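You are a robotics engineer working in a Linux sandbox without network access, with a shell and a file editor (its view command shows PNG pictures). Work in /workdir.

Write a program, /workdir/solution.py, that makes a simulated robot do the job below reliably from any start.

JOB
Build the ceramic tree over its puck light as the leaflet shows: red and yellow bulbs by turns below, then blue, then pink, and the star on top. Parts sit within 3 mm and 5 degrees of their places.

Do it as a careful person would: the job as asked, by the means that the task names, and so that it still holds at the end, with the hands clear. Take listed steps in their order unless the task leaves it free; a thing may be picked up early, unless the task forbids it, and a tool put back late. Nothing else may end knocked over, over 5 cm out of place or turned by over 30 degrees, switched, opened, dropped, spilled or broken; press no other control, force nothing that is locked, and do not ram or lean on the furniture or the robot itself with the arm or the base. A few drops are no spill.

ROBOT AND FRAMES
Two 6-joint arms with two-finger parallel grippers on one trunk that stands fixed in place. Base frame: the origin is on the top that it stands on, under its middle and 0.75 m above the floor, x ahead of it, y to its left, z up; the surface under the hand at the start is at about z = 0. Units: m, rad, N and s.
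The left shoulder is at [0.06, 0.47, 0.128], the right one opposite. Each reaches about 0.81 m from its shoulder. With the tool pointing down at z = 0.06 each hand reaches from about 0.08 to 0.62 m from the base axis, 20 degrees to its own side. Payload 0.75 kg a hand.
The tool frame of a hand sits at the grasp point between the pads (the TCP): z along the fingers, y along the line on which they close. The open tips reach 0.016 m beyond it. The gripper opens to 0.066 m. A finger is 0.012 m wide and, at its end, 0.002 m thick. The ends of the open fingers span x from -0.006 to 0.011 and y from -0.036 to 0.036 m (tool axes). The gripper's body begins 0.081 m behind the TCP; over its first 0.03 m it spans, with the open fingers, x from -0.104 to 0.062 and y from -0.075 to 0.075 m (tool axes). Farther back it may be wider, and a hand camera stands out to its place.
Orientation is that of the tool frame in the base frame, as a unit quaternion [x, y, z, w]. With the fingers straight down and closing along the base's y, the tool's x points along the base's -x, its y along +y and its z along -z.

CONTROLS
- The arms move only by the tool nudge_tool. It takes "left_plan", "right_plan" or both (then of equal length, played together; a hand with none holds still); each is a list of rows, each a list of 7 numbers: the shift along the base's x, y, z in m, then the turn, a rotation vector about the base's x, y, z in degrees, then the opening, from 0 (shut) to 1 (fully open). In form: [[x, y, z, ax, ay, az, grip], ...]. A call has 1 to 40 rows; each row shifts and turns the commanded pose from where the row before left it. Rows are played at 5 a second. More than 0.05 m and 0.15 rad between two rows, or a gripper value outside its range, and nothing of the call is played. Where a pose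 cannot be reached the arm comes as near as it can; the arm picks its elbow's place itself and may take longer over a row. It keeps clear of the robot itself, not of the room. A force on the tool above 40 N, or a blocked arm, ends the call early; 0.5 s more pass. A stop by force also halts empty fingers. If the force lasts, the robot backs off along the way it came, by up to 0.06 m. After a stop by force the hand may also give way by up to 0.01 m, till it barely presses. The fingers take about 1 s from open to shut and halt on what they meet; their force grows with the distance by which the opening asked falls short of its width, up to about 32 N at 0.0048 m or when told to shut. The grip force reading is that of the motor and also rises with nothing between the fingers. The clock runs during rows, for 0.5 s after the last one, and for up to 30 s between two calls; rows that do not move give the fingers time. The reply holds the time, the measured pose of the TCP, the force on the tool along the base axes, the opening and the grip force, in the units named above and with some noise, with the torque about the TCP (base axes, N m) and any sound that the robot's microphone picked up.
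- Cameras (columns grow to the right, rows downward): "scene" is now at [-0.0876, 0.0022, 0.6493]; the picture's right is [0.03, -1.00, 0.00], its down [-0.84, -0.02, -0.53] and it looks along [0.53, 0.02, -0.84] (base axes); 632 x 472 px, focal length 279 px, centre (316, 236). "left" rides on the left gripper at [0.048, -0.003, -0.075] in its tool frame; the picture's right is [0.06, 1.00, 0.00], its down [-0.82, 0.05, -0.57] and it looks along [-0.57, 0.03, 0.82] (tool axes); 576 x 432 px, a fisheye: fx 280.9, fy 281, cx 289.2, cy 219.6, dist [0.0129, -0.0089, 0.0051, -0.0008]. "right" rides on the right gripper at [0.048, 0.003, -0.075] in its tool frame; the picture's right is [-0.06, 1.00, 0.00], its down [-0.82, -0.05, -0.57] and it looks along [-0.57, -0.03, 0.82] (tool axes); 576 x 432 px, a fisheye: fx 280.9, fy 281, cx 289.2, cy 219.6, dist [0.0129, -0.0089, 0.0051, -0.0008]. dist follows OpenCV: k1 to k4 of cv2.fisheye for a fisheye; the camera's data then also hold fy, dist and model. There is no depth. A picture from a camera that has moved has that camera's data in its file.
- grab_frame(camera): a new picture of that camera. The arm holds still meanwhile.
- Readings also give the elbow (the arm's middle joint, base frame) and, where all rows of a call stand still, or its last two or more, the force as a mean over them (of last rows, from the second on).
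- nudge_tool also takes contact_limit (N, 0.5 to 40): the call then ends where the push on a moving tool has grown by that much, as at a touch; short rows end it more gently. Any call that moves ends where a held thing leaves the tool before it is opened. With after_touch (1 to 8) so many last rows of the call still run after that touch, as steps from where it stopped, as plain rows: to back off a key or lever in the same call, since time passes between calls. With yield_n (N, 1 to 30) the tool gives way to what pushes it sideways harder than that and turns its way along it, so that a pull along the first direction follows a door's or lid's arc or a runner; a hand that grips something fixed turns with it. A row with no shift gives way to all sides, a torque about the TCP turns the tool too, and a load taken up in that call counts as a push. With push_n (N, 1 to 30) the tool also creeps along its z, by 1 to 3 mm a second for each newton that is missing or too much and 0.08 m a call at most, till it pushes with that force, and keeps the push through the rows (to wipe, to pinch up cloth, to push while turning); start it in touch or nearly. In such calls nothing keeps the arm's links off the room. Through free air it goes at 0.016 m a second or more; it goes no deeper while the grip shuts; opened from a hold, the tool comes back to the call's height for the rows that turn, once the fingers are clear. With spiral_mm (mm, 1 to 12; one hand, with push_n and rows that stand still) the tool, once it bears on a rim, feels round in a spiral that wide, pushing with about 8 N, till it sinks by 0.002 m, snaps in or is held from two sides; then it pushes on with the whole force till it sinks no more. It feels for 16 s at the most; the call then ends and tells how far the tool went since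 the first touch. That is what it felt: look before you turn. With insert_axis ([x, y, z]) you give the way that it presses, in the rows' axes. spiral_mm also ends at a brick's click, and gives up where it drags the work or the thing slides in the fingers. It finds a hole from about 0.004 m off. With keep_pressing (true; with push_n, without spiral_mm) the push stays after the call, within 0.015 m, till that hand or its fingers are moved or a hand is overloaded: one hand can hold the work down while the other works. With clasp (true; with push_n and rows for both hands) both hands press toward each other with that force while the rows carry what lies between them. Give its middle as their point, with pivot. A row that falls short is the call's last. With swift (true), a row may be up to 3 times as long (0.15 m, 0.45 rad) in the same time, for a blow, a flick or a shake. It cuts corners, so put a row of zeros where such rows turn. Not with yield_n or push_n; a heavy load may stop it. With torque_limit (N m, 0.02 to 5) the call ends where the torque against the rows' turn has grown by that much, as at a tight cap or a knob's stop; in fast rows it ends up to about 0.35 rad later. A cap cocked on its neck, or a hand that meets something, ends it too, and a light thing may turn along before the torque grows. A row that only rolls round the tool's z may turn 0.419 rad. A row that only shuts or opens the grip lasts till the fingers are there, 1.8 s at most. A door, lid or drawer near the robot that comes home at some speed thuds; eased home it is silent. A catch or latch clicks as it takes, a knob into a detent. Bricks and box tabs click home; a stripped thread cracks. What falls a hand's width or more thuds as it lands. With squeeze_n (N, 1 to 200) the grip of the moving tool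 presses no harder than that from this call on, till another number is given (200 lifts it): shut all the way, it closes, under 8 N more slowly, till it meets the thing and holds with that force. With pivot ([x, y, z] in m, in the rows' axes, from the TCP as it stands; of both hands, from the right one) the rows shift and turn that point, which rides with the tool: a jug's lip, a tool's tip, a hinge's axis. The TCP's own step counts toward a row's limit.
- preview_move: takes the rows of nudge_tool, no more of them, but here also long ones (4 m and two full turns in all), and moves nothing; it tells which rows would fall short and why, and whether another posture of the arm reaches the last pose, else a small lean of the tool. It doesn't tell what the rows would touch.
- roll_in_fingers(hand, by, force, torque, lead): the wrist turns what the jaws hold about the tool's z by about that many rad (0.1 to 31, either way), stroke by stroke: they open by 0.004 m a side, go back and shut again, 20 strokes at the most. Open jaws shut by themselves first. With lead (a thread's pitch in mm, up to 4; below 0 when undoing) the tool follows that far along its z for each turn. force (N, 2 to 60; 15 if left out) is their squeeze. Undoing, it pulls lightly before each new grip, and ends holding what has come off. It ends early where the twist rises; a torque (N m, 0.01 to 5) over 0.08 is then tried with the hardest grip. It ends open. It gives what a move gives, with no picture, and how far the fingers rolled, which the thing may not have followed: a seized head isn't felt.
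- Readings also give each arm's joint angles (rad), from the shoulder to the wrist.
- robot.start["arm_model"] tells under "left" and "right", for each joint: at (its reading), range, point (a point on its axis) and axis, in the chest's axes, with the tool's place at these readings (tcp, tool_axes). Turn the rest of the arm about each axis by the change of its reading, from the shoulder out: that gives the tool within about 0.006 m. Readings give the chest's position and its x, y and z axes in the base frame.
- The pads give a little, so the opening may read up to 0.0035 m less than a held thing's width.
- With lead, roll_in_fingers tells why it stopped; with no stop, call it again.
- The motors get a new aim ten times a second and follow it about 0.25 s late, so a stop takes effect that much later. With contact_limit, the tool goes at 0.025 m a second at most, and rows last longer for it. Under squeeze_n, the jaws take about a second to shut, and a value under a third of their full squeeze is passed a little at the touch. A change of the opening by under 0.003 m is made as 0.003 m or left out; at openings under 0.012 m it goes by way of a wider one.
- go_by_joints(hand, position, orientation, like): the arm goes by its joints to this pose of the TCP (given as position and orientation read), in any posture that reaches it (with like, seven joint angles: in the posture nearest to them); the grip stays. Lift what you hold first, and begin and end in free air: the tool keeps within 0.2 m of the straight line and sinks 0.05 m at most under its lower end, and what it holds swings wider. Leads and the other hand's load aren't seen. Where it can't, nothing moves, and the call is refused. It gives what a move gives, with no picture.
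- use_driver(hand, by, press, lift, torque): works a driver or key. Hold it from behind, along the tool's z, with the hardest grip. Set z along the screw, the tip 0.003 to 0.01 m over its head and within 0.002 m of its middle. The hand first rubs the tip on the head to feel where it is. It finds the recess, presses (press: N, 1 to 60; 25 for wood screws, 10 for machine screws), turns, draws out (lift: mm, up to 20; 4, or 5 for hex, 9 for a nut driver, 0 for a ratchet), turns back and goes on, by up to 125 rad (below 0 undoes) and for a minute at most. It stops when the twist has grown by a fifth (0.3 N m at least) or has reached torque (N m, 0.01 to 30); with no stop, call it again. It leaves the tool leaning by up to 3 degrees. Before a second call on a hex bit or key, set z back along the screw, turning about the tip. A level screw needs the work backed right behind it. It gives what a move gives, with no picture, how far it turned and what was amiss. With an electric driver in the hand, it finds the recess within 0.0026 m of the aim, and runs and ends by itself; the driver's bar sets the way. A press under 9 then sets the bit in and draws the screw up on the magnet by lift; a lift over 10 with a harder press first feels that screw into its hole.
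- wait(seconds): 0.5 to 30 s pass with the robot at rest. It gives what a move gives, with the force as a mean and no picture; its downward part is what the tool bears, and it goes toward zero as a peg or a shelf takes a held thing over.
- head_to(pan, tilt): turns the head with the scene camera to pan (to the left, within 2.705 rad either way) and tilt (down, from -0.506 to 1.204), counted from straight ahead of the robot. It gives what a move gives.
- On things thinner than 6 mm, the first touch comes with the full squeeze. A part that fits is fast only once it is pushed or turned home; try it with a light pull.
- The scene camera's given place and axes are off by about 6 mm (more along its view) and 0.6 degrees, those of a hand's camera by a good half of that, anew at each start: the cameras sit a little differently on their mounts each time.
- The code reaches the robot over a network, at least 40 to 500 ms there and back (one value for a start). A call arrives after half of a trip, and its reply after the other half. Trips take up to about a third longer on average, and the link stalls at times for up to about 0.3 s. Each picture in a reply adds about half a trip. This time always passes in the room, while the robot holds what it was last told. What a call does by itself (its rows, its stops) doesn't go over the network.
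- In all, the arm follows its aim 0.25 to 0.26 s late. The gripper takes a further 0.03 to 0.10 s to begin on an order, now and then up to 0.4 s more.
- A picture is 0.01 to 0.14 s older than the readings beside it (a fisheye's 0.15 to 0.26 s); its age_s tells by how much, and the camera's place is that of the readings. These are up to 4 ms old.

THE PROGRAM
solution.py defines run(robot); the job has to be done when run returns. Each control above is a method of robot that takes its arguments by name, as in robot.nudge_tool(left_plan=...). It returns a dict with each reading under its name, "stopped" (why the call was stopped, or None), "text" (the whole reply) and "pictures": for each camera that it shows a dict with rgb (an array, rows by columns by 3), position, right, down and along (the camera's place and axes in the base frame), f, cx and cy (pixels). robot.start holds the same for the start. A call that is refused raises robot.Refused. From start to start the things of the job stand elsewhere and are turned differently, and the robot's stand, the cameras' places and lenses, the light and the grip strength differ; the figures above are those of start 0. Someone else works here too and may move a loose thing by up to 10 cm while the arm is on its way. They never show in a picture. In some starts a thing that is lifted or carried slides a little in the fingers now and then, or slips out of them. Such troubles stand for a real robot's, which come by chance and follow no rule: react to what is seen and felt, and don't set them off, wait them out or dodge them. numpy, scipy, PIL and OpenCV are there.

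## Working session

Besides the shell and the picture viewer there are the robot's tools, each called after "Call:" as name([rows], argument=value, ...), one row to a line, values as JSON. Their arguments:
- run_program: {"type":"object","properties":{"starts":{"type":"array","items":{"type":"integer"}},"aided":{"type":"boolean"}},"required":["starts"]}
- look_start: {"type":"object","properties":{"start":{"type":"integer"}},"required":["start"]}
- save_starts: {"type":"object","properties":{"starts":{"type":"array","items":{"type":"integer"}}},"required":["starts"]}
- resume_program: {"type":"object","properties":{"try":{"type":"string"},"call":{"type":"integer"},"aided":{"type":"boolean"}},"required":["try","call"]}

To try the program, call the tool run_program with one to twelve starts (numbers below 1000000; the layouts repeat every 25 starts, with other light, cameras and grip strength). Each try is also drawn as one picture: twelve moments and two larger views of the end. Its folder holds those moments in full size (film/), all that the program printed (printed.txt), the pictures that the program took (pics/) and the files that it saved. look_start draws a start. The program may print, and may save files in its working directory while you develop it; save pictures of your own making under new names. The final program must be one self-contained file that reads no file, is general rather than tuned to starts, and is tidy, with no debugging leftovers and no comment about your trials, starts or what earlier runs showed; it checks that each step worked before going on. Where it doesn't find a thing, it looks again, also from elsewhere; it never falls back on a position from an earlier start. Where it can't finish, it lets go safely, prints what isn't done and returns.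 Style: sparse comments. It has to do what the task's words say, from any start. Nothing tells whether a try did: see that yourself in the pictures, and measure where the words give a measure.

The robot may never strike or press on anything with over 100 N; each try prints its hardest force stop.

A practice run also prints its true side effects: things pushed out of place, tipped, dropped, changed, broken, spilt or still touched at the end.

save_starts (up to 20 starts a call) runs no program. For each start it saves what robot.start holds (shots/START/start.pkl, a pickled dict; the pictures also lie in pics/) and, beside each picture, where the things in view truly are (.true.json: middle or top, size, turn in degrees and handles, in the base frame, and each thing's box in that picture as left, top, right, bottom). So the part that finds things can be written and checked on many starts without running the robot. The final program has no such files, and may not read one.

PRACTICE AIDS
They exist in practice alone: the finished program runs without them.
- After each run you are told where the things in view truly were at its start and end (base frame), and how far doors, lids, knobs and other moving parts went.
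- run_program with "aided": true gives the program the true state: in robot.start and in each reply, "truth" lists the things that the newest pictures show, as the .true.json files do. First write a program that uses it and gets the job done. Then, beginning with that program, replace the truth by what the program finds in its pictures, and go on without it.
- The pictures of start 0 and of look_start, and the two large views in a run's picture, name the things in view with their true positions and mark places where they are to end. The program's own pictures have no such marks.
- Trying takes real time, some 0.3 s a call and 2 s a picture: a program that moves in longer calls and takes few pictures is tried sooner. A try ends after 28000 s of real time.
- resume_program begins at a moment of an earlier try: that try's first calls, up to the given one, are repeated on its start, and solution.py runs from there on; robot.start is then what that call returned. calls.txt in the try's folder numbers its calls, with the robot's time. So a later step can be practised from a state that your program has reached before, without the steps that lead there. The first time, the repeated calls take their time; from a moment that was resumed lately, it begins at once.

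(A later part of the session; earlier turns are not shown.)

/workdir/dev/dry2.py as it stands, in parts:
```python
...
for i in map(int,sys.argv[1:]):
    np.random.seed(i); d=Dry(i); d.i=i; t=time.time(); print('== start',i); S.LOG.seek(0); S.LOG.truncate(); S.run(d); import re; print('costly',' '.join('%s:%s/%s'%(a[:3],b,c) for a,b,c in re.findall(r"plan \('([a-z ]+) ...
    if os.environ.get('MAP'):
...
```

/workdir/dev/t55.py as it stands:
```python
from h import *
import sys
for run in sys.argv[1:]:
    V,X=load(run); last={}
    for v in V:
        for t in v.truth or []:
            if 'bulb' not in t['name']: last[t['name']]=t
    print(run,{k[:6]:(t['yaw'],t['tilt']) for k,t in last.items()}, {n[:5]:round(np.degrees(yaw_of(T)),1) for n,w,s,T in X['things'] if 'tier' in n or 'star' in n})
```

Call:
run_program(starts=[50,51,52,53,55,58,59,60,61,65,73,71], aided=true)

```text
start 50: the program ran to its end; ended at 1049 s after 490 calls; force stops 0; side effects: none; picture: runs/035_start50/film.png
truly, at the start (base frame, m): puck light middle [0.191, -0.08, 0.018], turned 66.0 degrees; large tree tier middle [0.265, 0.294, 0.038], turned -111.0 degrees; red peg bulb middle [0.155, -0.265, 0.019], turned -27.0 degrees; yellow peg bulb middle [0.265, -0.369, 0.026], turned -90.0 degrees; red peg bulb middle [0.223, -0.201, 0.026], turned -90.0 degrees; yellow peg bulb middle [0.425, -0.279, 0.019], turned 86.0 degrees; red peg bulb middle [0.265, -0.243, 0.026], turned -90.0 degrees; yellow peg bulb middle [0.267, -0.148, 0.019], turned 176.0 degrees; medium tree tier middle [0.42, 0.092, 0.034], turned -82.0 degrees; blue peg bulb middle [0.223, -0.243, 0.026], turned -90.0 degrees; blue peg bulb middle [0.265, -0.327, 0.026], turned -90.0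 degrees; blue peg bulb middle [0.487, -0.291, 0.019], turned -43.0 degrees; blue peg bulb middle [0.265, -0.201, 0.026], turned -90.0 degrees; blue peg bulb middle [0.313, -0.458, 0.019], turned 1.0 degrees; small tree tier middle [0.457, -0.14, 0.034], turned 8.0 degrees; pink peg bulb middle [0.402, -0.234, 0.019], turned 164.0 degrees
truly, at the end (base frame, m): large tree tier middle [0.311, -0.05, 0.074], turned -151.0 degrees; red peg bulb middle [0.27, -0.119, 0.059], turned -50.0 degrees; yellow peg bulb middle [0.231, -0.05, 0.059], turned -89.0 degrees; red peg bulb middle [0.391, -0.051, 0.059], turned -145.0 degrees; yellow peg bulb middle [0.349, -0.12, 0.059], turned 155.0 degrees; red peg bulb middle [0.272, 0.019, 0.059], turned 168.0 degrees; yellow peg bulb middle [0.352, 0.019, 0.059], turned 158.0 degrees; medium tree tier middle [0.317, -0.05, 0.126], turned -92.0 degrees; blue peg bulb middle [0.367, -0.052, 0.115], turned -144.0 degrees; blue peg bulb middle [0.266, -0.015, 0.115], turned 0.0 degrees; blue peg bulb middle [0.327, -0.104, 0.115], turned 7.0 degrees; blue peg bulb middle [0.331, 0.004, 0.115], turned -73.0 degrees; blue peg bulb middle [0.265, -0.082, 0.115], turned 37.0 degrees; small tree tier middle [0.308, -0.043, 0.174], turned 31.0 degrees; pink peg bulb middle [0.294, -0.018, 0.163], turned 83.0 degrees; pink peg bulb middle [0.295, -0.081, 0.163], turned -90.0 degrees
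miss blue bulb 732.9
fit_tier 783.8 Trouble: the right arm was stopped: stopped in row 1 (right hand): the held thing left the tool; the commanded pose is now the measured one.
The tree is built.

start 51: the program ran to its end; ended at 871 s after 515 calls; force stops 0; side effects: none; picture: runs/035_start51/film.png
truly, at the start (base frame, m): puck light middle [0.172, -0.01, 0.018], turned 140.0 degrees; large tree tier middle [0.241, 0.259, 0.038], turned 1.0 degrees; red peg bulb middle [0.145, -0.275, 0.019], turned -40.0 degrees; yellow peg bulb middle [0.393, -0.29, 0.019], turned -11.0 degrees; red peg bulb middle [0.223, -0.201, 0.026], turned -90.0 degrees; yellow peg bulb middle [0.27, -0.15, 0.019], turned 104.0 degrees; red peg bulb middle [0.265, -0.243, 0.026], turned -90.0 degrees; yellow peg bulb middle [0.302, -0.152, 0.019], turned 130.0 degrees; medium tree tier middle [0.429, 0.087, 0.034], turned -81.0 degrees; blue peg bulb middle [0.223, -0.243, 0.026], turned -90.0 degrees; blue peg bulb middle [0.265, -0.327, 0.026], turned -90.0 degrees; blue peg bulb middle [0.307, -0.327, 0.026], turned -90.0 degrees; blue peg bulb middle [0.265, -0.201, 0.026], turned -90.0 degrees; blue peg bulb middle [0.055, -0.259, 0.019], turned -145.0 degrees; small tree tier middle [0.457, -0.075, 0.034], turned 168.0 degrees; pink peg bulb middle [0.307, -0.243, 0.026], turned -90.0 degrees
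truly, at the end (base frame, m): large tree tier middle [0.311, -0.05, 0.074], turned -31.0 degrees; red peg bulb middle [0.27, -0.119, 0.059], turned -59.0 degrees; yellow peg bulb middle [0.349, -0.12, 0.059], turned 78.0 degrees; red peg bulb middle [0.39, -0.052, 0.059], turned -144.0 degrees; yellow peg bulb middle [0.231, -0.049, 0.059], turned 14.0 degrees; red peg bulb middle [0.272, 0.019, 0.059], turned 166.0 degrees; yellow peg bulb middle [0.351, 0.018, 0.059], turned 58.0 degrees; medium tree tier middle [0.316, -0.05, 0.126], turned -89.0 degrees; blue peg bulb middle [0.368, -0.049, 0.115], turned -145.0 degrees; blue peg bulb middle [0.329, -0.103, 0.115], turned -28.0 degrees; blue peg bulb middle [0.265, -0.018, 0.115], turned 143.0 degrees; blue peg bulb middle [0.328, 0.004, 0.115], turned -71.0 degrees; blue peg bulb middle [0.266, -0.084, 0.115], turned 164.0 degrees; small tree tier middle [0.307, -0.056, 0.174], turned 152.0 degrees; pink peg bulb middle [0.347, -0.049, 0.163], turned 54.0 degrees; pink peg bulb middle [0.293, -0.083, 0.163], turned -89.0 degrees
fit_tier 128.1 Trouble: the left arm was stopped: stopped in row 4 (left hand): the held thing left the tool; the commanded pose is now the measured one.
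The tree is built.

start 52: the program ran to its end; ended at 868 s after 564 calls; force stops 0; side effects: none; picture: runs/035_start52/film.png
truly, at the start (base frame, m): puck light middle [0.212, 0.064, 0.018], turned 48.0 degrees; large tree tier middle [0.394, 0.352, 0.038], turned 15.0 degrees; red peg bulb middle [0.139, -0.33, 0.019], turned 173.0 degrees; yellow peg bulb middle [0.178, -0.324, 0.019], turned -30.0 degrees; red peg bulb middle [0.158, -0.155, 0.019], turned 48.0 degrees; yellow peg bulb middle [0.307, -0.285, 0.026], turned -90.0 degrees; red peg bulb middle [0.265, -0.243, 0.026], turned -90.0 degrees; yellow peg bulb middle [0.4, -0.171, 0.019], turned 147.0 degrees; medium tree tier middle [0.416, 0.129, 0.034], turned 2.0 degrees; blue peg bulb middle [0.211, -0.104, 0.019], turned 72.0 degrees; blue peg bulb middle [0.265, -0.327, 0.026], turned -90.0 degrees; blue peg bulb middle [0.307, -0.327, 0.026], turned -90.0 degrees; blue peg bulb middle [0.265, -0.201, 0.026], turned -90.0 degrees; blue peg bulb middle [0.171, -0.4, 0.019], turned -55.0 degrees; small tree tier middle [0.453, -0.057, 0.034], turned 127.0 degrees; pink peg bulb middle [0.357, -0.231, 0.019], turned -26.0 degrees
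truly, at the end (base frame, m): large tree tier middle [0.311, -0.05, 0.074], turned -29.0 degrees; red peg bulb middle [0.273, -0.119, 0.059], turned 174.0 degrees; yellow peg bulb middle [0.231, -0.051, 0.059], turned -68.0 degrees; red peg bulb middle [0.391, -0.049, 0.059], turned -20.0 degrees; yellow peg bulb middle [0.352, -0.118, 0.059], turned -3.0 degrees; red peg bulb middle [0.27, 0.019, 0.059], turned 164.0 degrees; yellow peg bulb middle [0.35, 0.02, 0.059], turned 162.0 degrees; medium tree tier middle [0.312, -0.045, 0.126], turned -17.0 degrees; blue peg bulb middle [0.327, 0.005, 0.115], turned 73.0 degrees; blue peg bulb middle [0.329, -0.103, 0.115], turned -34.0 degrees; blue peg bulb middle [0.265, -0.018, 0.115], turned 145.0 degrees; blue peg bulb middle [0.367, -0.049, 0.115], turned -141.0 degrees; blue peg bulb middle [0.266, -0.084, 0.115], turned -37.0 degrees; small tree tier middle [0.307, -0.057, 0.174], turned 151.0 degrees; pink peg bulb middle [0.347, -0.05, 0.163], turned 117.0 degrees; pink peg bulb middle [0.293, -0.083, 0.163], turned 30.0 degrees
The tree is built.

start 53: the program ran to its end; ended at 951 s after 551 calls; force stops 0; side effects: none; picture: runs/035_start53/film.png
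truly, at the start (base frame, m): puck light middle [0.099, -0.125, 0.018], turned -13.0 degrees; large tree tier middle [0.211, 0.165, 0.038], turned -90.0 degrees; red peg bulb middle [0.17, -0.324, 0.006], turned -82.0 degrees; yellow peg bulb middle [0.316, -0.443, 0.019], turned 88.0 degrees; red peg bulb middle [0.223, -0.149, 0.019], turned -161.0 degrees; yellow peg bulb middle [0.423, -0.229, 0.019], turned -26.0 degrees; red peg bulb middle [0.265, -0.243, 0.026], turned -90.0 degrees; yellow peg bulb middle [0.421, -0.05, 0.019], turned 180.0 degrees; medium tree tier middle [0.41, 0.152, 0.034], turned -130.0 degrees; blue peg bulb middle [0.129, -0.216, 0.019], turned 13.0 degrees; blue peg bulb middle [0.265, -0.327, 0.026], turned -90.0 degrees; blue peg bulb middle [0.439, -0.306, 0.019], turned 161.0 degrees; blue peg bulb middle [0.265, -0.201, 0.026], turned -90.0 degrees; blue peg bulb middle [0.142, -0.329, 0.019], turned 52.0 degrees; small tree tier middle [0.463, -0.141, 0.034], turned 72.0 degrees; pink peg bulb middle [0.374, -0.143, 0.019], turned 164.0 degrees
truly, at the end (base frame, m): large tree tier middle [0.309, -0.051, 0.074], turned -89.0 degrees; red peg bulb middle [0.27, -0.12, 0.059], turned 165.0 degrees; yellow peg bulb middle [0.23, -0.052, 0.059], turned 88.0 degrees; red peg bulb middle [0.389, -0.051, 0.059], turned 129.0 degrees; yellow peg bulb middle [0.35, -0.12, 0.059], turned 63.0 degrees; red peg bulb middle [0.269, 0.017, 0.059], turned -17.0 degrees; yellow peg bulb middle [0.348, 0.018, 0.059], turned -127.0 degrees; medium tree tier middle [0.311, -0.056, 0.126], turned -161.0 degrees; blue peg bulb middle [0.366, -0.051, 0.115], turned -58.0 degrees; blue peg bulb middle [0.264, -0.019, 0.115], turned -179.0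 degrees; blue peg bulb middle [0.328, -0.104, 0.115], turned -110.0 degrees; blue peg bulb middle [0.327, 0.003, 0.115], turned -71.0 degrees; blue peg bulb middle [0.265, -0.085, 0.115], turned 18.0 degrees; small tree tier middle [0.307, -0.044, 0.174], turned 31.0 degrees; pink peg bulb middle [0.293, -0.083, 0.163], turned 109.0 degrees; pink peg bulb middle [0.291, -0.019, 0.163], turned 163.0 degrees
redo fit_bulb 236.7
The tree is built.

start 55: the program ran to its end; ended at 858 s after 537 calls; force stops 0; side effects: none; picture: runs/035_start55/film.png
truly, at the start (base frame, m): puck light middle [0.204, -0.033, 0.018], turned -6.0 degrees; large tree tier middle [0.217, 0.191, 0.038], turned 156.0 degrees; red peg bulb middle [0.273, -0.327, 0.026], turned -90.0 degrees; yellow peg bulb middle [0.315, -0.369, 0.026], turned -90.0 degrees; red peg bulb middle [0.271, -0.151, 0.019], turned 105.0 degrees; yellow peg bulb middle [0.357, -0.285, 0.026], turned -90.0 degrees; red peg bulb middle [0.315, -0.243, 0.026], turned -90.0 degrees; yellow peg bulb middle [0.357, -0.201, 0.026], turned -90.0 degrees; medium tree tier middle [0.42, 0.179, 0.034], turned -75.0 degrees; blue peg bulb middle [0.108, -0.255, 0.019], turned -153.0 degrees; blue peg bulb middle [0.315, -0.327, 0.026], turned -90.0 degrees; blue peg bulb middle [0.464, -0.267, 0.019], turned 61.0 degrees; blue peg bulb middle [0.315, -0.201, 0.026], turned -90.0 degrees; blue peg bulb middle [0.197, -0.42, 0.019], turned -35.0 degrees; small tree tier middle [0.481, -0.37, 0.034], turned 111.0 degrees; pink peg bulb middle [0.357, -0.243, 0.026], turned -90.0 degrees
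truly, at the end (base frame, m): large tree tier middle [0.359, -0.049, 0.074], turned 151.0 degrees; red peg bulb middle [0.321, -0.118, 0.059], turned -72.0 degrees; yellow peg bulb middle [0.28, -0.05, 0.059], turned -89.0 degrees; red peg bulb middle [0.438, -0.049, 0.059], turned 47.0 degrees; yellow peg bulb middle [0.4, -0.118, 0.059], turned -19.0 degrees; red peg bulb middle [0.319, 0.019, 0.059], turned 164.0 degrees; yellow peg bulb middle [0.398, 0.02, 0.059], turned -34.0 degrees; medium tree tier middle [0.365, -0.049, 0.126], turned -89.0 degrees; blue peg bulb middle [0.377, -0.102, 0.115], turned -118.0 degrees; blue peg bulb middle [0.314, -0.016, 0.115], turned -172.0 degrees; blue peg bulb middle [0.416, -0.049, 0.115], turned 25.0 degrees; blue peg bulb middle [0.377, 0.005, 0.115], turned -63.0 degrees; blue peg bulb middle [0.314, -0.082, 0.115], turned -14.0 degrees; small tree tier middle [0.357, -0.054, 0.174], turned 151.0 degrees; pink peg bulb middle [0.342, -0.08, 0.163], turned -72.0 degrees; pink peg bulb middle [0.397, -0.048, 0.163], turned 107.0 degrees
The tree is built.

start 58: the program ran to its end; ended at 915 s after 522 calls; force stops 0; side effects: none; picture: runs/035_start58/film.png
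truly, at the start (base frame, m): puck light middle [0.221, 0.101, 0.018], turned -61.0 degrees; large tree tier middle [0.356, 0.321, 0.038], turned 95.0 degrees; red peg bulb middle [0.137, -0.259, 0.019], turned -10.0 degrees; yellow peg bulb middle [0.308, -0.435, 0.019], turned -15.0 degrees; red peg bulb middle [0.203, -0.135, 0.019], turned -112.0 degrees; yellow peg bulb middle [0.351, -0.317, 0.019], turned 22.0 degrees; red peg bulb middle [0.265, -0.243, 0.026], turned -90.0 degrees; yellow peg bulb middle [0.304, -0.143, 0.019], turned 115.0 degrees; medium tree tier middle [0.365, 0.129, 0.034], turned -84.0 degrees; blue peg bulb middle [0.167, -0.171, 0.019], turned -109.0 degrees; blue peg bulb middle [0.265, -0.327, 0.026], turned -90.0 degrees; blue peg bulb middle [0.307, -0.327, 0.026], turned -90.0 degrees; blue peg bulb middle [0.356, -0.156, 0.019], turned 35.0 degrees; blue peg bulb middle [0.067, -0.235, 0.019], turned -44.0 degrees; small tree tier middle [0.42, -0.251, 0.034], turned 100.0 degrees; pink peg bulb middle [0.337, -0.207, 0.019], turned -156.0 degrees
truly, at the end (base frame, m): large tree tier middle [0.311, -0.05, 0.074], turned 89.0 degrees; red peg bulb middle [0.271, -0.118, 0.059], turned -25.0 degrees; yellow peg bulb middle [0.232, -0.049, 0.059], turned -15.0 degrees; red peg bulb middle [0.273, 0.02, 0.059], turned -59.0 degrees; yellow peg bulb middle [0.35, -0.119, 0.059], turned 131.0 degrees; red peg bulb middle [0.391, -0.051, 0.059], turned -144.0 degrees; yellow peg bulb middle [0.352, 0.019, 0.059], turned 77.0 degrees; medium tree tier middle [0.317, -0.049, 0.126], turned -93.0 degrees; blue peg bulb middle [0.368, -0.053, 0.115], turned 176.0 degrees; blue peg bulb middle [0.326, -0.104, 0.115], turned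 -31.0 degrees; blue peg bulb middle [0.268, -0.014, 0.115], turned 144.0 degrees; blue peg bulb middle [0.265, -0.08, 0.115], turned -102.0 degrees; small tree tier middle [0.307, -0.055, 0.174], turned 147.0 degrees; pink peg bulb middle [0.295, -0.017, 0.163], turned -33.0 degrees; pink peg bulb middle [0.292, -0.08, 0.163], turned 44.0 degrees; tree star middle [0.311, -0.049, 0.225], turned -92.0 degrees
fit_tier 141.3 Trouble: the left arm was stopped: stopped in row 4 (left hand): the held thing left the tool; the commanded pose is now the measured one.
miss yellow bulb 269.7
The tree is built.

start 59: the program ran to its end; ended at 861 s after 562 calls; force stops 0; side effects: none; picture: runs/035_start59/film.png
truly, at the start (base frame, m): puck light middle [0.186, -0.008, 0.018], turned 96.0 degrees; large tree tier middle [0.248, 0.252, 0.038], turned 82.0 degrees; red peg bulb middle [0.223, -0.327, 0.026], turned -90.0 degrees; yellow peg bulb middle [0.289, -0.438, 0.019], turned 73.0 degrees; yellow peg bulb middle [0.379, -0.211, 0.019], turned 136.0 degrees; red peg bulb middle [0.265, -0.243, 0.026], turned -90.0 degrees; yellow peg bulb middle [0.344, -0.166, 0.019], turned 24.0 degrees; medium tree tier middle [0.44, 0.086, 0.034], turned -75.0 degrees; blue peg bulb middle [0.223, -0.243, 0.026], turned -90.0 degrees; blue peg bulb middle [0.265, -0.327, 0.026], turned -90.0 degrees; blue peg bulb middle [0.394, -0.392, 0.019], turned 137.0 degrees; blue peg bulb middle [0.265, -0.201, 0.026], turned -90.0 degrees; blue peg bulb middle [0.12, -0.347, 0.006], turned 163.0 degrees; small tree tier middle [-0.003, -0.293, 0.034], turned 138.0 degrees; pink peg bulb middle [0.422, -0.237, 0.019], turned -54.0 degrees; pink peg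 bulb middle [0.223, -0.285, 0.026], turned -90.0 degrees
truly, at the end (base frame, m): large tree tier middle [0.31, -0.05, 0.074], turned 90.0 degrees; red peg bulb middle [0.271, -0.119, 0.059], turned -74.0 degrees; yellow peg bulb middle [0.35, -0.119, 0.059], turned 180.0 degrees; red peg bulb middle [0.389, -0.05, 0.059], turned -143.0 degrees; yellow peg bulb middle [0.231, -0.05, 0.059], turned 99.0 degrees; red peg bulb middle [0.271, 0.019, 0.059], turned 161.0 degrees; yellow peg bulb middle [0.35, 0.019, 0.059], turned 24.0 degrees; medium tree tier middle [0.317, -0.05, 0.126], turned -92.0 degrees; blue peg bulb middle [0.368, -0.052, 0.115], turned -145.0 degrees; blue peg bulb middle [0.327, -0.105, 0.115], turned -36.0 degrees; blue peg bulb middle [0.265, -0.082, 0.115], turned 155.0 degrees; blue peg bulb middle [0.33, 0.003, 0.115], turned -74.0 degrees; blue peg bulb middle [0.266, -0.016, 0.115], turned 67.0 degrees; small tree tier middle [0.308, -0.055, 0.174], turned 150.0 degrees; pink peg bulb middle [0.294, -0.018, 0.163], turned -144.0 degrees; pink peg bulb middle [0.294, -0.081, 0.163], turned -90.0 degrees
redo fit_bulb 458.7
miss blue bulb 627.7
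The tree is built.

start 60: the program ran to its end; ended at 869 s after 520 calls; force stops 0; side effects: none; picture: runs/035_start60/film.png
truly, at the start (base frame, m): puck light middle [0.294, 0.122, 0.018], turned -149.0 degrees; large tree tier middle [0.26, 0.329, 0.038], turned 122.0 degrees; red peg bulb middle [0.223, -0.327, 0.026], turned -90.0 degrees; yellow peg bulb middle [0.408, -0.38, 0.019], turned 157.0 degrees; red peg bulb middle [0.157, -0.15, 0.019], turned 5.0 degrees; yellow peg bulb middle [0.307, -0.285, 0.026], turned -90.0 degrees; red peg bulb middle [0.265, -0.243, 0.026], turned -90.0 degrees; yellow peg bulb middle [0.3, -0.159, 0.019], turned 177.0 degrees; medium tree tier middle [0.401, 0.096, 0.034], turned -90.0 degrees; blue peg bulb middle [0.158, -0.247, 0.019], turned 97.0 degrees; blue peg bulb middle [0.265, -0.327, 0.026], turned -90.0 degrees; blue peg bulb middle [0.307, -0.327, 0.026], turned -90.0 degrees; blue peg bulb middle [0.265, -0.201, 0.026], turned -90.0 degrees; blue peg bulb middle [0.302, -0.428, 0.019], turned -38.0 degrees; small tree tier middle [0.184, -0.034, 0.034], turned -178.0 degrees; pink peg bulb middle [0.307, -0.243, 0.026], turned -90.0 degrees
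truly, at the end (base frame, m): large tree tier middle [0.311, -0.049, 0.074], turned 92.0 degrees; red peg bulb middle [0.274, -0.119, 0.059], turned -77.0 degrees; yellow peg bulb middle [0.231, -0.051, 0.059], turned 139.0 degrees; red peg bulb middle [0.39, -0.047, 0.059], turned -71.0 degrees; yellow peg bulb middle [0.353, -0.117, 0.059], turned 1.0 degrees; red peg bulb middle [0.269, 0.018, 0.059], turned 180.0 degrees; yellow peg bulb middle [0.349, 0.021, 0.059], turned 141.0 degrees; medium tree tier middle [0.316, -0.049, 0.126], turned -89.0 degrees; blue peg bulb middle [0.367, -0.049, 0.115], turned -168.0 degrees; blue peg bulb middle [0.329, -0.102, 0.115], turned -35.0 degrees; blue peg bulb middle [0.265, -0.016, 0.115], turned 128.0 degrees; blue peg bulb middle [0.328, 0.004, 0.115], turned -73.0 degrees; blue peg bulb middle [0.266, -0.083, 0.115], turned -57.0 degrees; small tree tier middle [0.307, -0.055, 0.174], turned 149.0 degrees; pink peg bulb middle [0.347, -0.05, 0.163], turned 54.0 degrees; pink peg bulb middle [0.293, -0.018, 0.163], turned 111.0 degrees
miss red bulb 343.0
miss red bulb 354.4
turned small tier -2.5 818.5
The tree is built.

start 61: the program ran to its end; ended at 809 s after 530 calls; force stops 0; side effects: none; picture: runs/035_start61/film.png
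truly, at the start (base frame, m): puck light middle [0.144, -0.062, 0.018], turned -128.0 degrees; large tree tier middle [0.183, 0.278, 0.038], turned 102.0 degrees; red peg bulb middle [0.173, -0.327, 0.026], turned -90.0 degrees; yellow peg bulb middle [0.068, -0.294, 0.019], turned 49.0 degrees; red peg bulb middle [0.095, -0.233, 0.019], turned 141.0 degrees; yellow peg bulb middle [0.295, -0.283, 0.019], turned -130.0 degrees; red peg bulb middle [0.215, -0.243, 0.026], turned -90.0 degrees; yellow peg bulb middle [0.257, -0.201, 0.026], turned -90.0 degrees; medium tree tier middle [0.39, 0.086, 0.034], turned -75.0 degrees; blue peg bulb middle [0.173, -0.243, 0.026], turned -90.0 degrees; blue peg bulb middle [0.215, -0.327, 0.026], turned -90.0 degrees; blue peg bulb middle [0.355, -0.316, 0.019], turned 2.0 degrees; blue peg bulb middle [0.325, -0.138, 0.019], turned -52.0 degrees; blue peg bulb middle [0.173, -0.369, 0.026], turned -90.0 degrees; small tree tier middle [0.409, -0.223, 0.034], turned 140.0 degrees; pink peg bulb middle [0.307, -0.244, 0.019], turned -140.0 degrees
truly, at the end (base frame, m): large tree tier middle [0.26, -0.05, 0.074], turned 91.0 degrees; red peg bulb middle [0.221, -0.119, 0.059], turned -87.0 degrees; yellow peg bulb middle [0.18, -0.051, 0.059], turned -41.0 degrees; red peg bulb middle [0.34, -0.049, 0.059], turned 72.0 degrees; yellow peg bulb middle [0.3, -0.119, 0.059], turned -7.0 degrees; red peg bulb middle [0.219, 0.018, 0.059], turned 167.0 degrees; yellow peg bulb middle [0.299, 0.02, 0.059], turned -87.0 degrees; medium tree tier middle [0.265, -0.049, 0.126], turned -91.0 degrees; blue peg bulb middle [0.316, -0.051, 0.115], turned -143.0 degrees; blue peg bulb middle [0.214, -0.015, 0.115], turned 3.0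 degrees; blue peg bulb middle [0.275, -0.103, 0.115], turned 92.0 degrees; blue peg bulb middle [0.278, 0.003, 0.115], turned -143.0 degrees; blue peg bulb middle [0.214, -0.082, 0.115], turned -91.0 degrees; small tree tier middle [0.256, -0.055, 0.174], turned 149.0 degrees; pink peg bulb middle [0.242, -0.017, 0.163], turned 130.0 degrees; pink peg bulb middle [0.241, -0.08, 0.163], turned -90.0 degrees
miss yellow bulb 350.2
The tree is built.

start 65: the program ran to its end; ended at 858 s after 547 calls; force stops 0; side effects: none; picture: runs/035_start65/film.png
truly, at the start (base frame, m): puck light middle [0.131, 0.001, 0.018], turned -11.0 degrees; large tree tier middle [0.214, 0.182, 0.038], turned 99.0 degrees; red peg bulb middle [0.107, -0.212, 0.019], turned 172.0 degrees; yellow peg bulb middle [0.387, -0.407, 0.019], turned 21.0 degrees; red peg bulb middle [0.15, -0.216, 0.019], turned 97.0 degrees; yellow peg bulb middle [0.368, -0.206, 0.019], turned 107.0 degrees; red peg bulb middle [0.265, -0.243, 0.026], turned -90.0 degrees; yellow peg bulb middle [0.399, -0.15, 0.019], turned 108.0 degrees; medium tree tier middle [0.421, 0.097, 0.034], turned -62.0 degrees; blue peg bulb middle [0.223, -0.243, 0.026], turned -90.0 degrees; blue peg bulb middle [0.265, -0.327, 0.026], turned -90.0 degrees; blue peg bulb middle [0.387, -0.347, 0.019], turned 89.0 degrees; blue peg bulb middle [0.265, -0.201, 0.026], turned -90.0 degrees; blue peg bulb middle [0.123, -0.306, 0.019], turned -171.0 degrees; small tree tier middle [0.466, -0.292, 0.034], turned -166.0 degrees; pink peg bulb middle [0.386, -0.242, 0.019], turned -102.0 degrees
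truly, at the end (base frame, m): large tree tier middle [0.311, -0.05, 0.074], turned 89.0 degrees; red peg bulb middle [0.27, -0.118, 0.059], turned 155.0 degrees; yellow peg bulb middle [0.232, -0.049, 0.059], turned 19.0 degrees; red peg bulb middle [0.273, 0.02, 0.059], turned -30.0 degrees; yellow peg bulb middle [0.35, -0.119, 0.059], turned 144.0 degrees; red peg bulb middle [0.391, -0.052, 0.059], turned -142.0 degrees; yellow peg bulb middle [0.352, 0.018, 0.059], turned 128.0 degrees; medium tree tier middle [0.317, -0.05, 0.126], turned -91.0 degrees; blue peg bulb middle [0.368, -0.051, 0.115], turned -144.0 degrees; blue peg bulb middle [0.267, -0.016, 0.115], turned 180.0 degrees; blue peg bulb middle [0.328, -0.104, 0.115], turned 179.0 degrees; blue peg bulb middle [0.329, 0.003, 0.115], turned -53.0 degrees; blue peg bulb middle [0.266, -0.082, 0.115], turned 152.0 degrees; small tree tier middle [0.319, -0.051, 0.174], turned -89.0 degrees; pink peg bulb middle [0.348, -0.05, 0.163], turned 44.0 degrees; pink peg bulb middle [0.294, -0.083, 0.163], turned -89.0 degrees
fit_tier 121.3 Trouble: the large tier is not where it was.
The tree is built.

start 73: the program ran to its end; ended at 1008 s after 629 calls; force stops 0; side effects: none; picture: runs/035_start73/film.png
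truly, at the start (base frame, m): puck light middle [0.115, 0.077, 0.018], turned 46.0 degrees; large tree tier middle [0.315, 0.297, 0.038], turned -3.0 degrees; red peg bulb middle [0.173, -0.288, 0.019], turned -2.0 degrees; yellow peg bulb middle [0.265, -0.369, 0.026], turned -90.0 degrees; red peg bulb middle [0.213, -0.067, 0.019], turned 113.0 degrees; yellow peg bulb middle [0.353, -0.252, 0.006], turned 88.0 degrees; red peg bulb middle [0.265, -0.243, 0.026], turned -90.0 degrees; yellow peg bulb middle [0.376, -0.255, 0.019], turned -140.0 degrees; medium tree tier middle [0.425, 0.11, 0.034], turned -73.0 degrees; blue peg bulb middle [0.223, -0.243, 0.026], turned -90.0 degrees; blue peg bulb middle [0.265, -0.327, 0.026], turned -90.0 degrees; blue peg bulb middle [0.374, -0.307, 0.019], turned -166.0 degrees; blue peg bulb middle [0.265, -0.201, 0.026], turned -90.0 degrees; blue peg bulb middle [0.2, -0.422, 0.006], turned 4.0 degrees; small tree tier middle [0.448, -0.171, 0.034], turned 110.0 degrees; pink peg bulb middle [0.307, -0.243, 0.026], turned -90.0 degrees
truly, at the end (base frame, m): large tree tier middle [0.31, -0.05, 0.074], turned -29.0 degrees; red peg bulb middle [0.272, -0.119, 0.059], turned 0.0 degrees; yellow peg bulb middle [0.351, -0.118, 0.059], turned 37.0 degrees; red peg bulb middle [0.39, -0.049, 0.059], turned 76.0 degrees; yellow peg bulb middle [0.231, -0.05, 0.059], turned 10.0 degrees; red peg bulb middle [0.269, 0.018, 0.059], turned -10.0 degrees; yellow peg bulb middle [0.349, 0.019, 0.059], turned -121.0 degrees; medium tree tier middle [0.316, -0.05, 0.126], turned -90.0 degrees; blue peg bulb middle [0.367, -0.051, 0.115], turned -142.0 degrees; blue peg bulb middle [0.265, -0.083, 0.115], turned -106.0 degrees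; blue peg bulb middle [0.327, -0.104, 0.115], turned -93.0 degrees; blue peg bulb middle [0.328, 0.003, 0.115], turned -71.0 degrees; blue peg bulb middle [0.265, -0.016, 0.115], turned 68.0 degrees; small tree tier middle [0.306, -0.056, 0.174], turned 148.0 degrees; pink peg bulb middle [0.346, -0.051, 0.163], turned 52.0 degrees; pink peg bulb middle [0.291, -0.081, 0.163], turned -90.0 degrees
fit_bulb 399.6 Trouble: the yellow bulb is not where it was.
redo fit_bulb 551.1
The tree is built.

start 71: the program ran to its end; ended at 1082 s after 607 calls; force stops 0; side effects: none; picture: runs/035_start71/film.png
truly, at the start (base frame, m): puck light middle [0.124, -0.014, 0.018], turned 13.0 degrees; large tree tier middle [0.403, 0.295, 0.038], turned 163.0 degrees; red peg bulb middle [0.223, -0.327, 0.026], turned -90.0 degrees; yellow peg bulb middle [0.333, -0.419, 0.019], turned 46.0 degrees; red peg bulb middle [0.223, -0.201, 0.026], turned -90.0 degrees; yellow peg bulb middle [0.343, -0.281, 0.006], turned -89.0 degrees; red peg bulb middle [0.265, -0.243, 0.026], turned -90.0 degrees; yellow peg bulb middle [0.295, -0.15, 0.006], turned -179.0 degrees; medium tree tier middle [0.401, 0.103, 0.034], turned -88.0 degrees; blue peg bulb middle [0.103, -0.162, 0.019], turned 153.0 degrees; blue peg bulb middle [0.265, -0.327, 0.026], turned -90.0 degrees; blue peg bulb middle [0.394, -0.263, 0.019], turned 132.0 degrees; blue peg bulb middle [0.264, -0.148, 0.006], turned -178.0 degrees; blue peg bulb middle [0.101, -0.35, 0.019], turned -31.0 degrees; small tree tier middle [0.455, -0.149, 0.034], turned -109.0 degrees; pink peg bulb middle [0.361, -0.184, 0.019], turned -15.0 degrees
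truly, at the end (base frame, m): large tree tier middle [0.31, -0.049, 0.074], turned 151.0 degrees; red peg bulb middle [0.271, -0.119, 0.059], turned -74.0 degrees; yellow peg bulb middle [0.349, 0.021, 0.059], turned 157.0 degrees; red peg bulb middle [0.39, -0.048, 0.059], turned 38.0 degrees; yellow peg bulb middle [0.351, -0.118, 0.059], turned 89.0 degrees; red peg bulb middle [0.27, 0.019, 0.059], turned 163.0 degrees; yellow peg bulb middle [0.231, -0.05, 0.059], turned 118.0 degrees; medium tree tier middle [0.315, -0.048, 0.126], turned -87.0 degrees; blue peg bulb middle [0.367, -0.045, 0.115], turned -102.0 degrees; blue peg bulb middle [0.33, -0.101, 0.115], turned -34.0 degrees; blue peg bulb middle [0.324, 0.006, 0.115], turned 174.0 degrees; blue peg bulb middle [0.262, -0.018, 0.115], turned 102.0 degrees; blue peg bulb middle [0.266, -0.084, 0.115], turned -65.0 degrees; small tree tier middle [0.316, -0.049, 0.174], turned -89.0 degrees; pink peg bulb middle [0.346, -0.048, 0.163], turned 113.0 degrees; pink peg bulb middle [0.291, -0.017, 0.163], turned -65.0 degrees
redo fit_bulb 348.9
turned medium tier 2.4 841.3
The tree is built.
```

```bash
cd /workdir; for s in 50 51 58; do echo == $s; grep -n -B6 -A12 "held thing left" runs/035_start$s/log.txt | grep -v "note_holes" | head -24 | cut -c1-190; done; cd dev; python3 t55.py $(ls ../runs | grep ^035) | sed 's/np.float64//g'
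```

```text
== 50
645-   move close_on r [ 452.6 -146.    74.5] err [ 0.3 -0.  -0.1  0.1  0.  -0.1] w 33.6 F [ 2.1  0.6 -0.1] 774.1  
646-   move settle r [ 452.8 -145.7   73.5] err [ 0.5  0.3  2.9  0.1 -0.2  0.3] w 33.6 F [ 0.1  0.9 -0.2] 775.6  
647-   move settle r [ 451.4 -147.    70.4] err [-1.  -1.  -0.3 -0.3  0.3 -0. ] w 33.6 F [-1.7 -1.2 -1. ] 777.4  
648-   move settle r [ 452.9 -145.8   70.4] err [ 0.6  0.2 -0.2  0.1 -0.2 -0. ] w 33.6 F [-1.  -1.  -0.1] 779.0  
649-   move close_on r [ 452.9 -145.7   70.7] err [0. 0. 0. 0. 0. 0.] w 18.2 F [-1.3 -0.4  0.5] 780.9  
650-   move pick r [ 452.4 -146.1   82.8] err [ 0.2 -0.   0.2  0.1  0.  -0.1] w 18.9 F [-0.3  0.4 -2.2] 782.8  
651:   move pick r [ 452.4 -146.1   87.5] err [  0.2  -0.1 -18.1   0.1   0.   -0.2] w 0.0 F [-1.5 -1.9 -2.4] 783.8  stopped in row 1 (right hand): the held thing left the tool; the commanded
652:TROUBLE the right arm was stopped: stopped in row 1 (right hand): the held thing left the tool; the commanded pose is now the measured one
653-   move recover r [ 452.2 -145.9   87.7] err [0. 0. 0. 0. 0. 0.] w 0.0 F [-0.3  0.5  0.2] 785.0  
654-   move recover r [ 453.  -146.6   87.7] err [0. 0. 0. 0. 0. 0.] w 16.0 F [1.1 0.4 0.3] 786.7  
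655-   move recover r [ 455.8 -144.4  131.3] err [ 2.8  2.1  8.7  0.8 -1.  -0. ] w 16.0 F [2.  1.6 0.3] 788.9  
656-STEP fit_tier ['small tier'] 788.9
657-   move travel r [ 461.2 -138.9  151.4] err [ 2.2  0.8 17.1  1.2 -1.3 -0.1] w 65.9 F [-4.5 -2.7 -1.1] 790.5  
658- view 80 look_at/inspect right 790.5 dt 0.0 crept [0. 0. 0.]
660-  sight ('small tier', True, array([ 450. , -147.6,   -0.1,    0. ,    0. ,  -15.4]), 'moved', array([ 0.3, -0.2, -0.1,  0. , -0. ,  7.1]))
661-  plan ('small tier', np.float64(0.11), 'right', 0)
662-   move travel r [ 452.3 -145.3  103.8] err [ 0.9  1.  -1.6  0.  -0.2 -0.2] w 35.0 F [1.6 1.6 0.5] 793.6  
663- view 81 approach/pick right 793.6 dt 0.0 crept [0. 0. 0.]
== 51
112-   move settle l [240.7 258.5  76.7] err [-0.2  0.6 -0.4  0.3 -0.1 -0.3] w 59.0 F [ 0.1  1.  -0.8] 121.6  
113-   move close_on l [240.9 258.3  76.9] err [0. 0. 0. 0. 0. 0.] w 42.8 F [-1.5  1.7  0. ] 123.2  
114-   move pick l [241.1 258.   88.1] err [ 0.2  0.1 -1.  -0.  -0.1  0. ] w 42.8 F [ 0.3 -0.3 -5.8] 124.6  
115-   move pick l [240.9 258.2 112.4] err [-0.1  0.3  0.3 -0.1 -0.1 -0. ] w 42.8 F [ 0.9 -1.4 -5.3] 126.2  
116- view 22 install/fit_tier left 126.2 dt 0.0 crept [0. 0. 0.]
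117-  measure_held (True, 'grip point', array([ 1.3,  0.1, 10.1]), 'change', array([-0.1,  0.3, -0.3, -0.2,  0.2, -0.1]))
118:   move travel l [242.1 256.8 181.5] err [-64.3 309.   36.   -1.   -0.5  30. ] w 18.8 F [-0.2 -0.8 -1.5] 128.1  stopped in row 4 (left hand): the held thing left the tool; the commanded 
119:TROUBLE the left arm was stopped: stopped in row 4 (left hand): the held thing left the tool; the commanded pose is now the measured one
120-   move recover l [242.2 257.  181.7] err [0. 0. 0. 0. 0. 0.] w 0.0 F [-1.2 -0.6 -0.1] 128.9  
121-   move recover l [242.2 257.  181.7] err [0. 0. 0. 0. 0. 0.] w 16.0 F [ 0.  -0.1 -0.1] 130.0  
122-STEP fit_tier ['large tier'] 110.7
123-   move travel l [250.9 246.8 162.9] err [-0.1 -0.1  3.4 -0.7 -0.5  0.1] w 66.0 F [-1.7  0.8 -1.1] 131.4  
124- view 23 look_at/inspect left 131.4 dt 0.0 crept [0. 0. 0.]
126-  sight ('large tier', True, array([241.7, 256.8,  -0. ,   0. ,  -0. ,  32.5]), 'moved', array([-1.5,  0.8, -0. ,  0. , -0. ,  2. ]))
127-   move travel l [340.7 449.  299.8] err [ 0.8 -2.4 -0.2  0.  -0.1 -0. ] w 66.0 F [-1.3  0.3 -2.7] 134.6  
128-   move travel r [313.7 -42.5 111.4] err [-0.1 -0.8  0.4 -0.1 -0.1 -0.2] w 66.0 F [ 0.1 -0.4 -0.9] 138.7  
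129- view 24 look_at/inspect right 138.7 dt 0.0 crept [0. 0. 0.]
130-  note_base (True, array([307.7, -52.1,  -0. ,  -0. ,   0. ,  -0. ]))
131-  sight ('base', True, array([307.7, -52.1,  -0. ,  -0. ,   0. ,  -0. ]), 'moved', array([-0., -0., -0.,  0., -0., -0.]))
== 58
114-  sight ('large tier', True, array([349.5, 325.8,   0. ,   0. ,  -0. ,   5.7]), 'moved', array([ 0.1, -0. , -0. , -0. , -0. ,  0. ]))
115-   move settle l [349.  326.2 100.8] err [-0.6  0.4 -2.4  0.2  0.3  0.3] w 59.0 F [-0.2  0.2  0.2] 134.0  
116-   move close_on l [349.5 325.4  80.1] err [-0.1 -0.3 -1.1 -0.1  0.1  0.3] w 59.0 F [-1.3  0.2  0.5] 135.7  
117-   move settle l [349.5 325.5  77.3] err [-0.1 -0.2  0.2 -0.  -0.1 -0.2] w 59.0 F [ 0.7 -0.2 -0.8] 136.9  
118-   move close_on l [349.5 325.5  77.3] err [0. 0. 0. 0. 0. 0.] w 42.7 F [ 2.8 -1.1 -0.8] 138.6  
119-   move pick l [349.5 325.   89.7] err [-0.2 -0.7  0.5 -0.3 -0.2  0.1] w 42.7 F [-0.2 -0.8 -6.1] 140.1  
120:   move pick l [350.7 325.4 118.4] err [ 1.1 -0.3  6.4 -0.7 -1.   0. ] w 18.6 F [-0.4  0.  -1.9] 141.3  stopped in row 4 (left hand): the held thing left the tool; the commanded pose is 
121:TROUBLE the left arm was stopped: stopped in row 4 (left hand): the held thing left the tool; the commanded pose is now the measured one
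122-   move recover l [350.8 325.3 118.3] err [0. 0. 0. 0. 0. 0.] w 0.0 F [ 0.3 -0.5  1.1] 142.2  
123-   move recover l [351.  325.3 118.3] err [0. 0. 0. 0. 0. 0.] w 16.0 F [ 1.2  0.3 -0.2] 143.5  
124-STEP fit_tier ['large tier'] 127.2
125-   move travel l [364.3 318.9 163. ] err [ 1.5 -0.2  3.5 -0.4 -0.4  0. ] w 66.0 F [-1.4 -0.1 -1.3] 145.4  
126- view 24 look_at/inspect left 145.4 dt 0.0 crept [0. 0. 0.]
128-  sight ('large tier', True, array([347.4, 324.5,  -0. ,   0. ,   0. ,   7.8]), 'moved', array([-4.6,  0.1, -0. ,  0. ,  0. ,  1.9]))
129-   move travel l [340.2 450.7 303.5] err [-0.  -0.5  3.6 -0.3 -0.7 -0. ] w 66.0 F [0.9 0.6 0. ] 148.3  
130-   move travel r [314.  -36.2 112.1] err [-1.1 -0.4  1.   0.1 -0.1  0. ] w 65.8 F [-2.2 -4.  -1. ] 152.4  
131- view 25 look_at/inspect right 152.4 dt 0.0 crept [0. 0. 0.]
132-  note_base (True, array([308.7, -46.2,   0.1,  -0. ,   0. ,  -0. ]))
133-  sight ('base', True, array([308.7, -46.2,   0.1,  -0. ,   0. ,  -0. ]), 'moved', array([-0.3, -0.2,  0. ,  0. , -0. , -0. ]))
035_start50 {'puck l': (48.0, 0), 'large ': (-151.0, 0), 'medium': (-92.0, 0), 'small ': (31.0, 0), 'tree s': (-90.0, 0), 'leafle': (-95.0, 0)} {'large': (-0.5), 'mediu': (-2.0), 'small': (0.7), 'star': (0.7)}
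035_start51 {'puck l': (122.0, 0), 'large ': (-31.0, 0), 'medium': (-89.0, 0), 'small ': (152.0, 0), 'tree s': (-90.0, 0)} {'large': (-1.7), 'mediu': (0.0), 'small': (0.2), 'star': (0.2)}
035_start52 {'puck l': (24.0, 0), 'large ': (-29.0, 0), 'medium': (-17.0, 0), 'small ': (151.0, 0), 'leafle': (90.0, 0), 'tree b': (-90.0, 0)} {'large': (1.0), 'mediu': (1.2), 'small': (0.7), 'star': (0.7)}
035_start53 {'puck l': (-49.0, 0), 'large ': (-89.0, 0), 'medium': (-161.0, 0), 'small ': (31.0, 0), 'tree b': (-90.0, 0), 'leafle': (-90.0, 0)} {'large': (-0.3), 'mediu': (-0.2), 'small': (-0.2), 'star': (-0.2)}
035_start55 {'puck l': (-24.0, 0), 'large ': (151.0, 0), 'medium': (-89.0, 0), 'small ': (151.0, 0), 'tree s': (-89.0, 0), 'leafle': (90.0, 0), 'tree b': (-90.0, 0)} {'large': (1.0), 'mediu': (0.4), 'small': (0.2), 'star': (0.2)}
035_start58 {'puck l': (-79.0, 0), 'large ': (89.0, 0), 'medium': (-93.0, 0), 'small ': (147.0, 0), 'tree s': (-90.0, 0), 'leafle': (90.0, 0), 'tree b': (-90.0, 0)} {'large': (-0.1), 'mediu': (-3.1), 'small': (-1.4), 'star': (-1.4)}
035_start59 {'puck l': (78.0, 0), 'large ': (90.0, 0), 'medium': (-92.0, 0), 'small ': (150.0, 0), 'tree s': (-90.0, 0), 'tree b': (-90.0, 0), 'leafle': (90.0, 0)} {'large': (-0.3), 'mediu': (-2.2), 'small': (-1.5), 'star': (-1.5)}
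035_start60 {'puck l': (-168.0, 0), 'large ': (92.0, 0), 'medium': (-89.0, 0), 'small ': (149.0, 0), 'tree s': (-90.0, 0)} {'large': (1.1), 'mediu': (0.2), 'small': (-1.9), 'star': (-1.9)}
035_start61 {'puck l': (-128.0, 0), 'large ': (91.0, 0), 'medium': (-91.0, 0), 'small ': (149.0, 0), 'tree s': (-90.0, 0), 'tree b': (-90.0, 0)} {'large': (0.9), 'mediu': (-0.6), 'small': (-0.6), 'star': (-0.6)}
035_start65 {'puck l': (-30.0, 0), 'large ': (89.0, 0), 'medium': (-91.0, 0), 'small ': (-89.0, 0), 'tree s': (-90.0, 0), 'tree b': (-90.0, 0), 'leafle': (-90.0, 0)} {'large': (-0.5), 'mediu': (-0.3), 'small': (1.0), 'star': (1.0)}
035_start71 {'puck l': (-3.0, 0), 'large ': (151.0, 0), 'medium': (-87.0, 0), 'small ': (-89.0, 0), 'leafle': (-89.0, 0), 'tree b': (-90.0, 0), 'tree s': (-90.0, 0)} {'large': (1.0), 'mediu': (3.2), 'small': (1.6), 'star': (1.6)}
035_start73 {'puck l': (70.0, 0), 'large ': (-29.0, 0), 'medium': (-90.0, 0), 'small ': (148.0, 0), 'tree b': (-90.0, 0), 'tree s': (-90.0, 0)} {'large': (0.0), 'mediu': (-1.0), 'small': (-2.3), 'star': (-2.3)}
```

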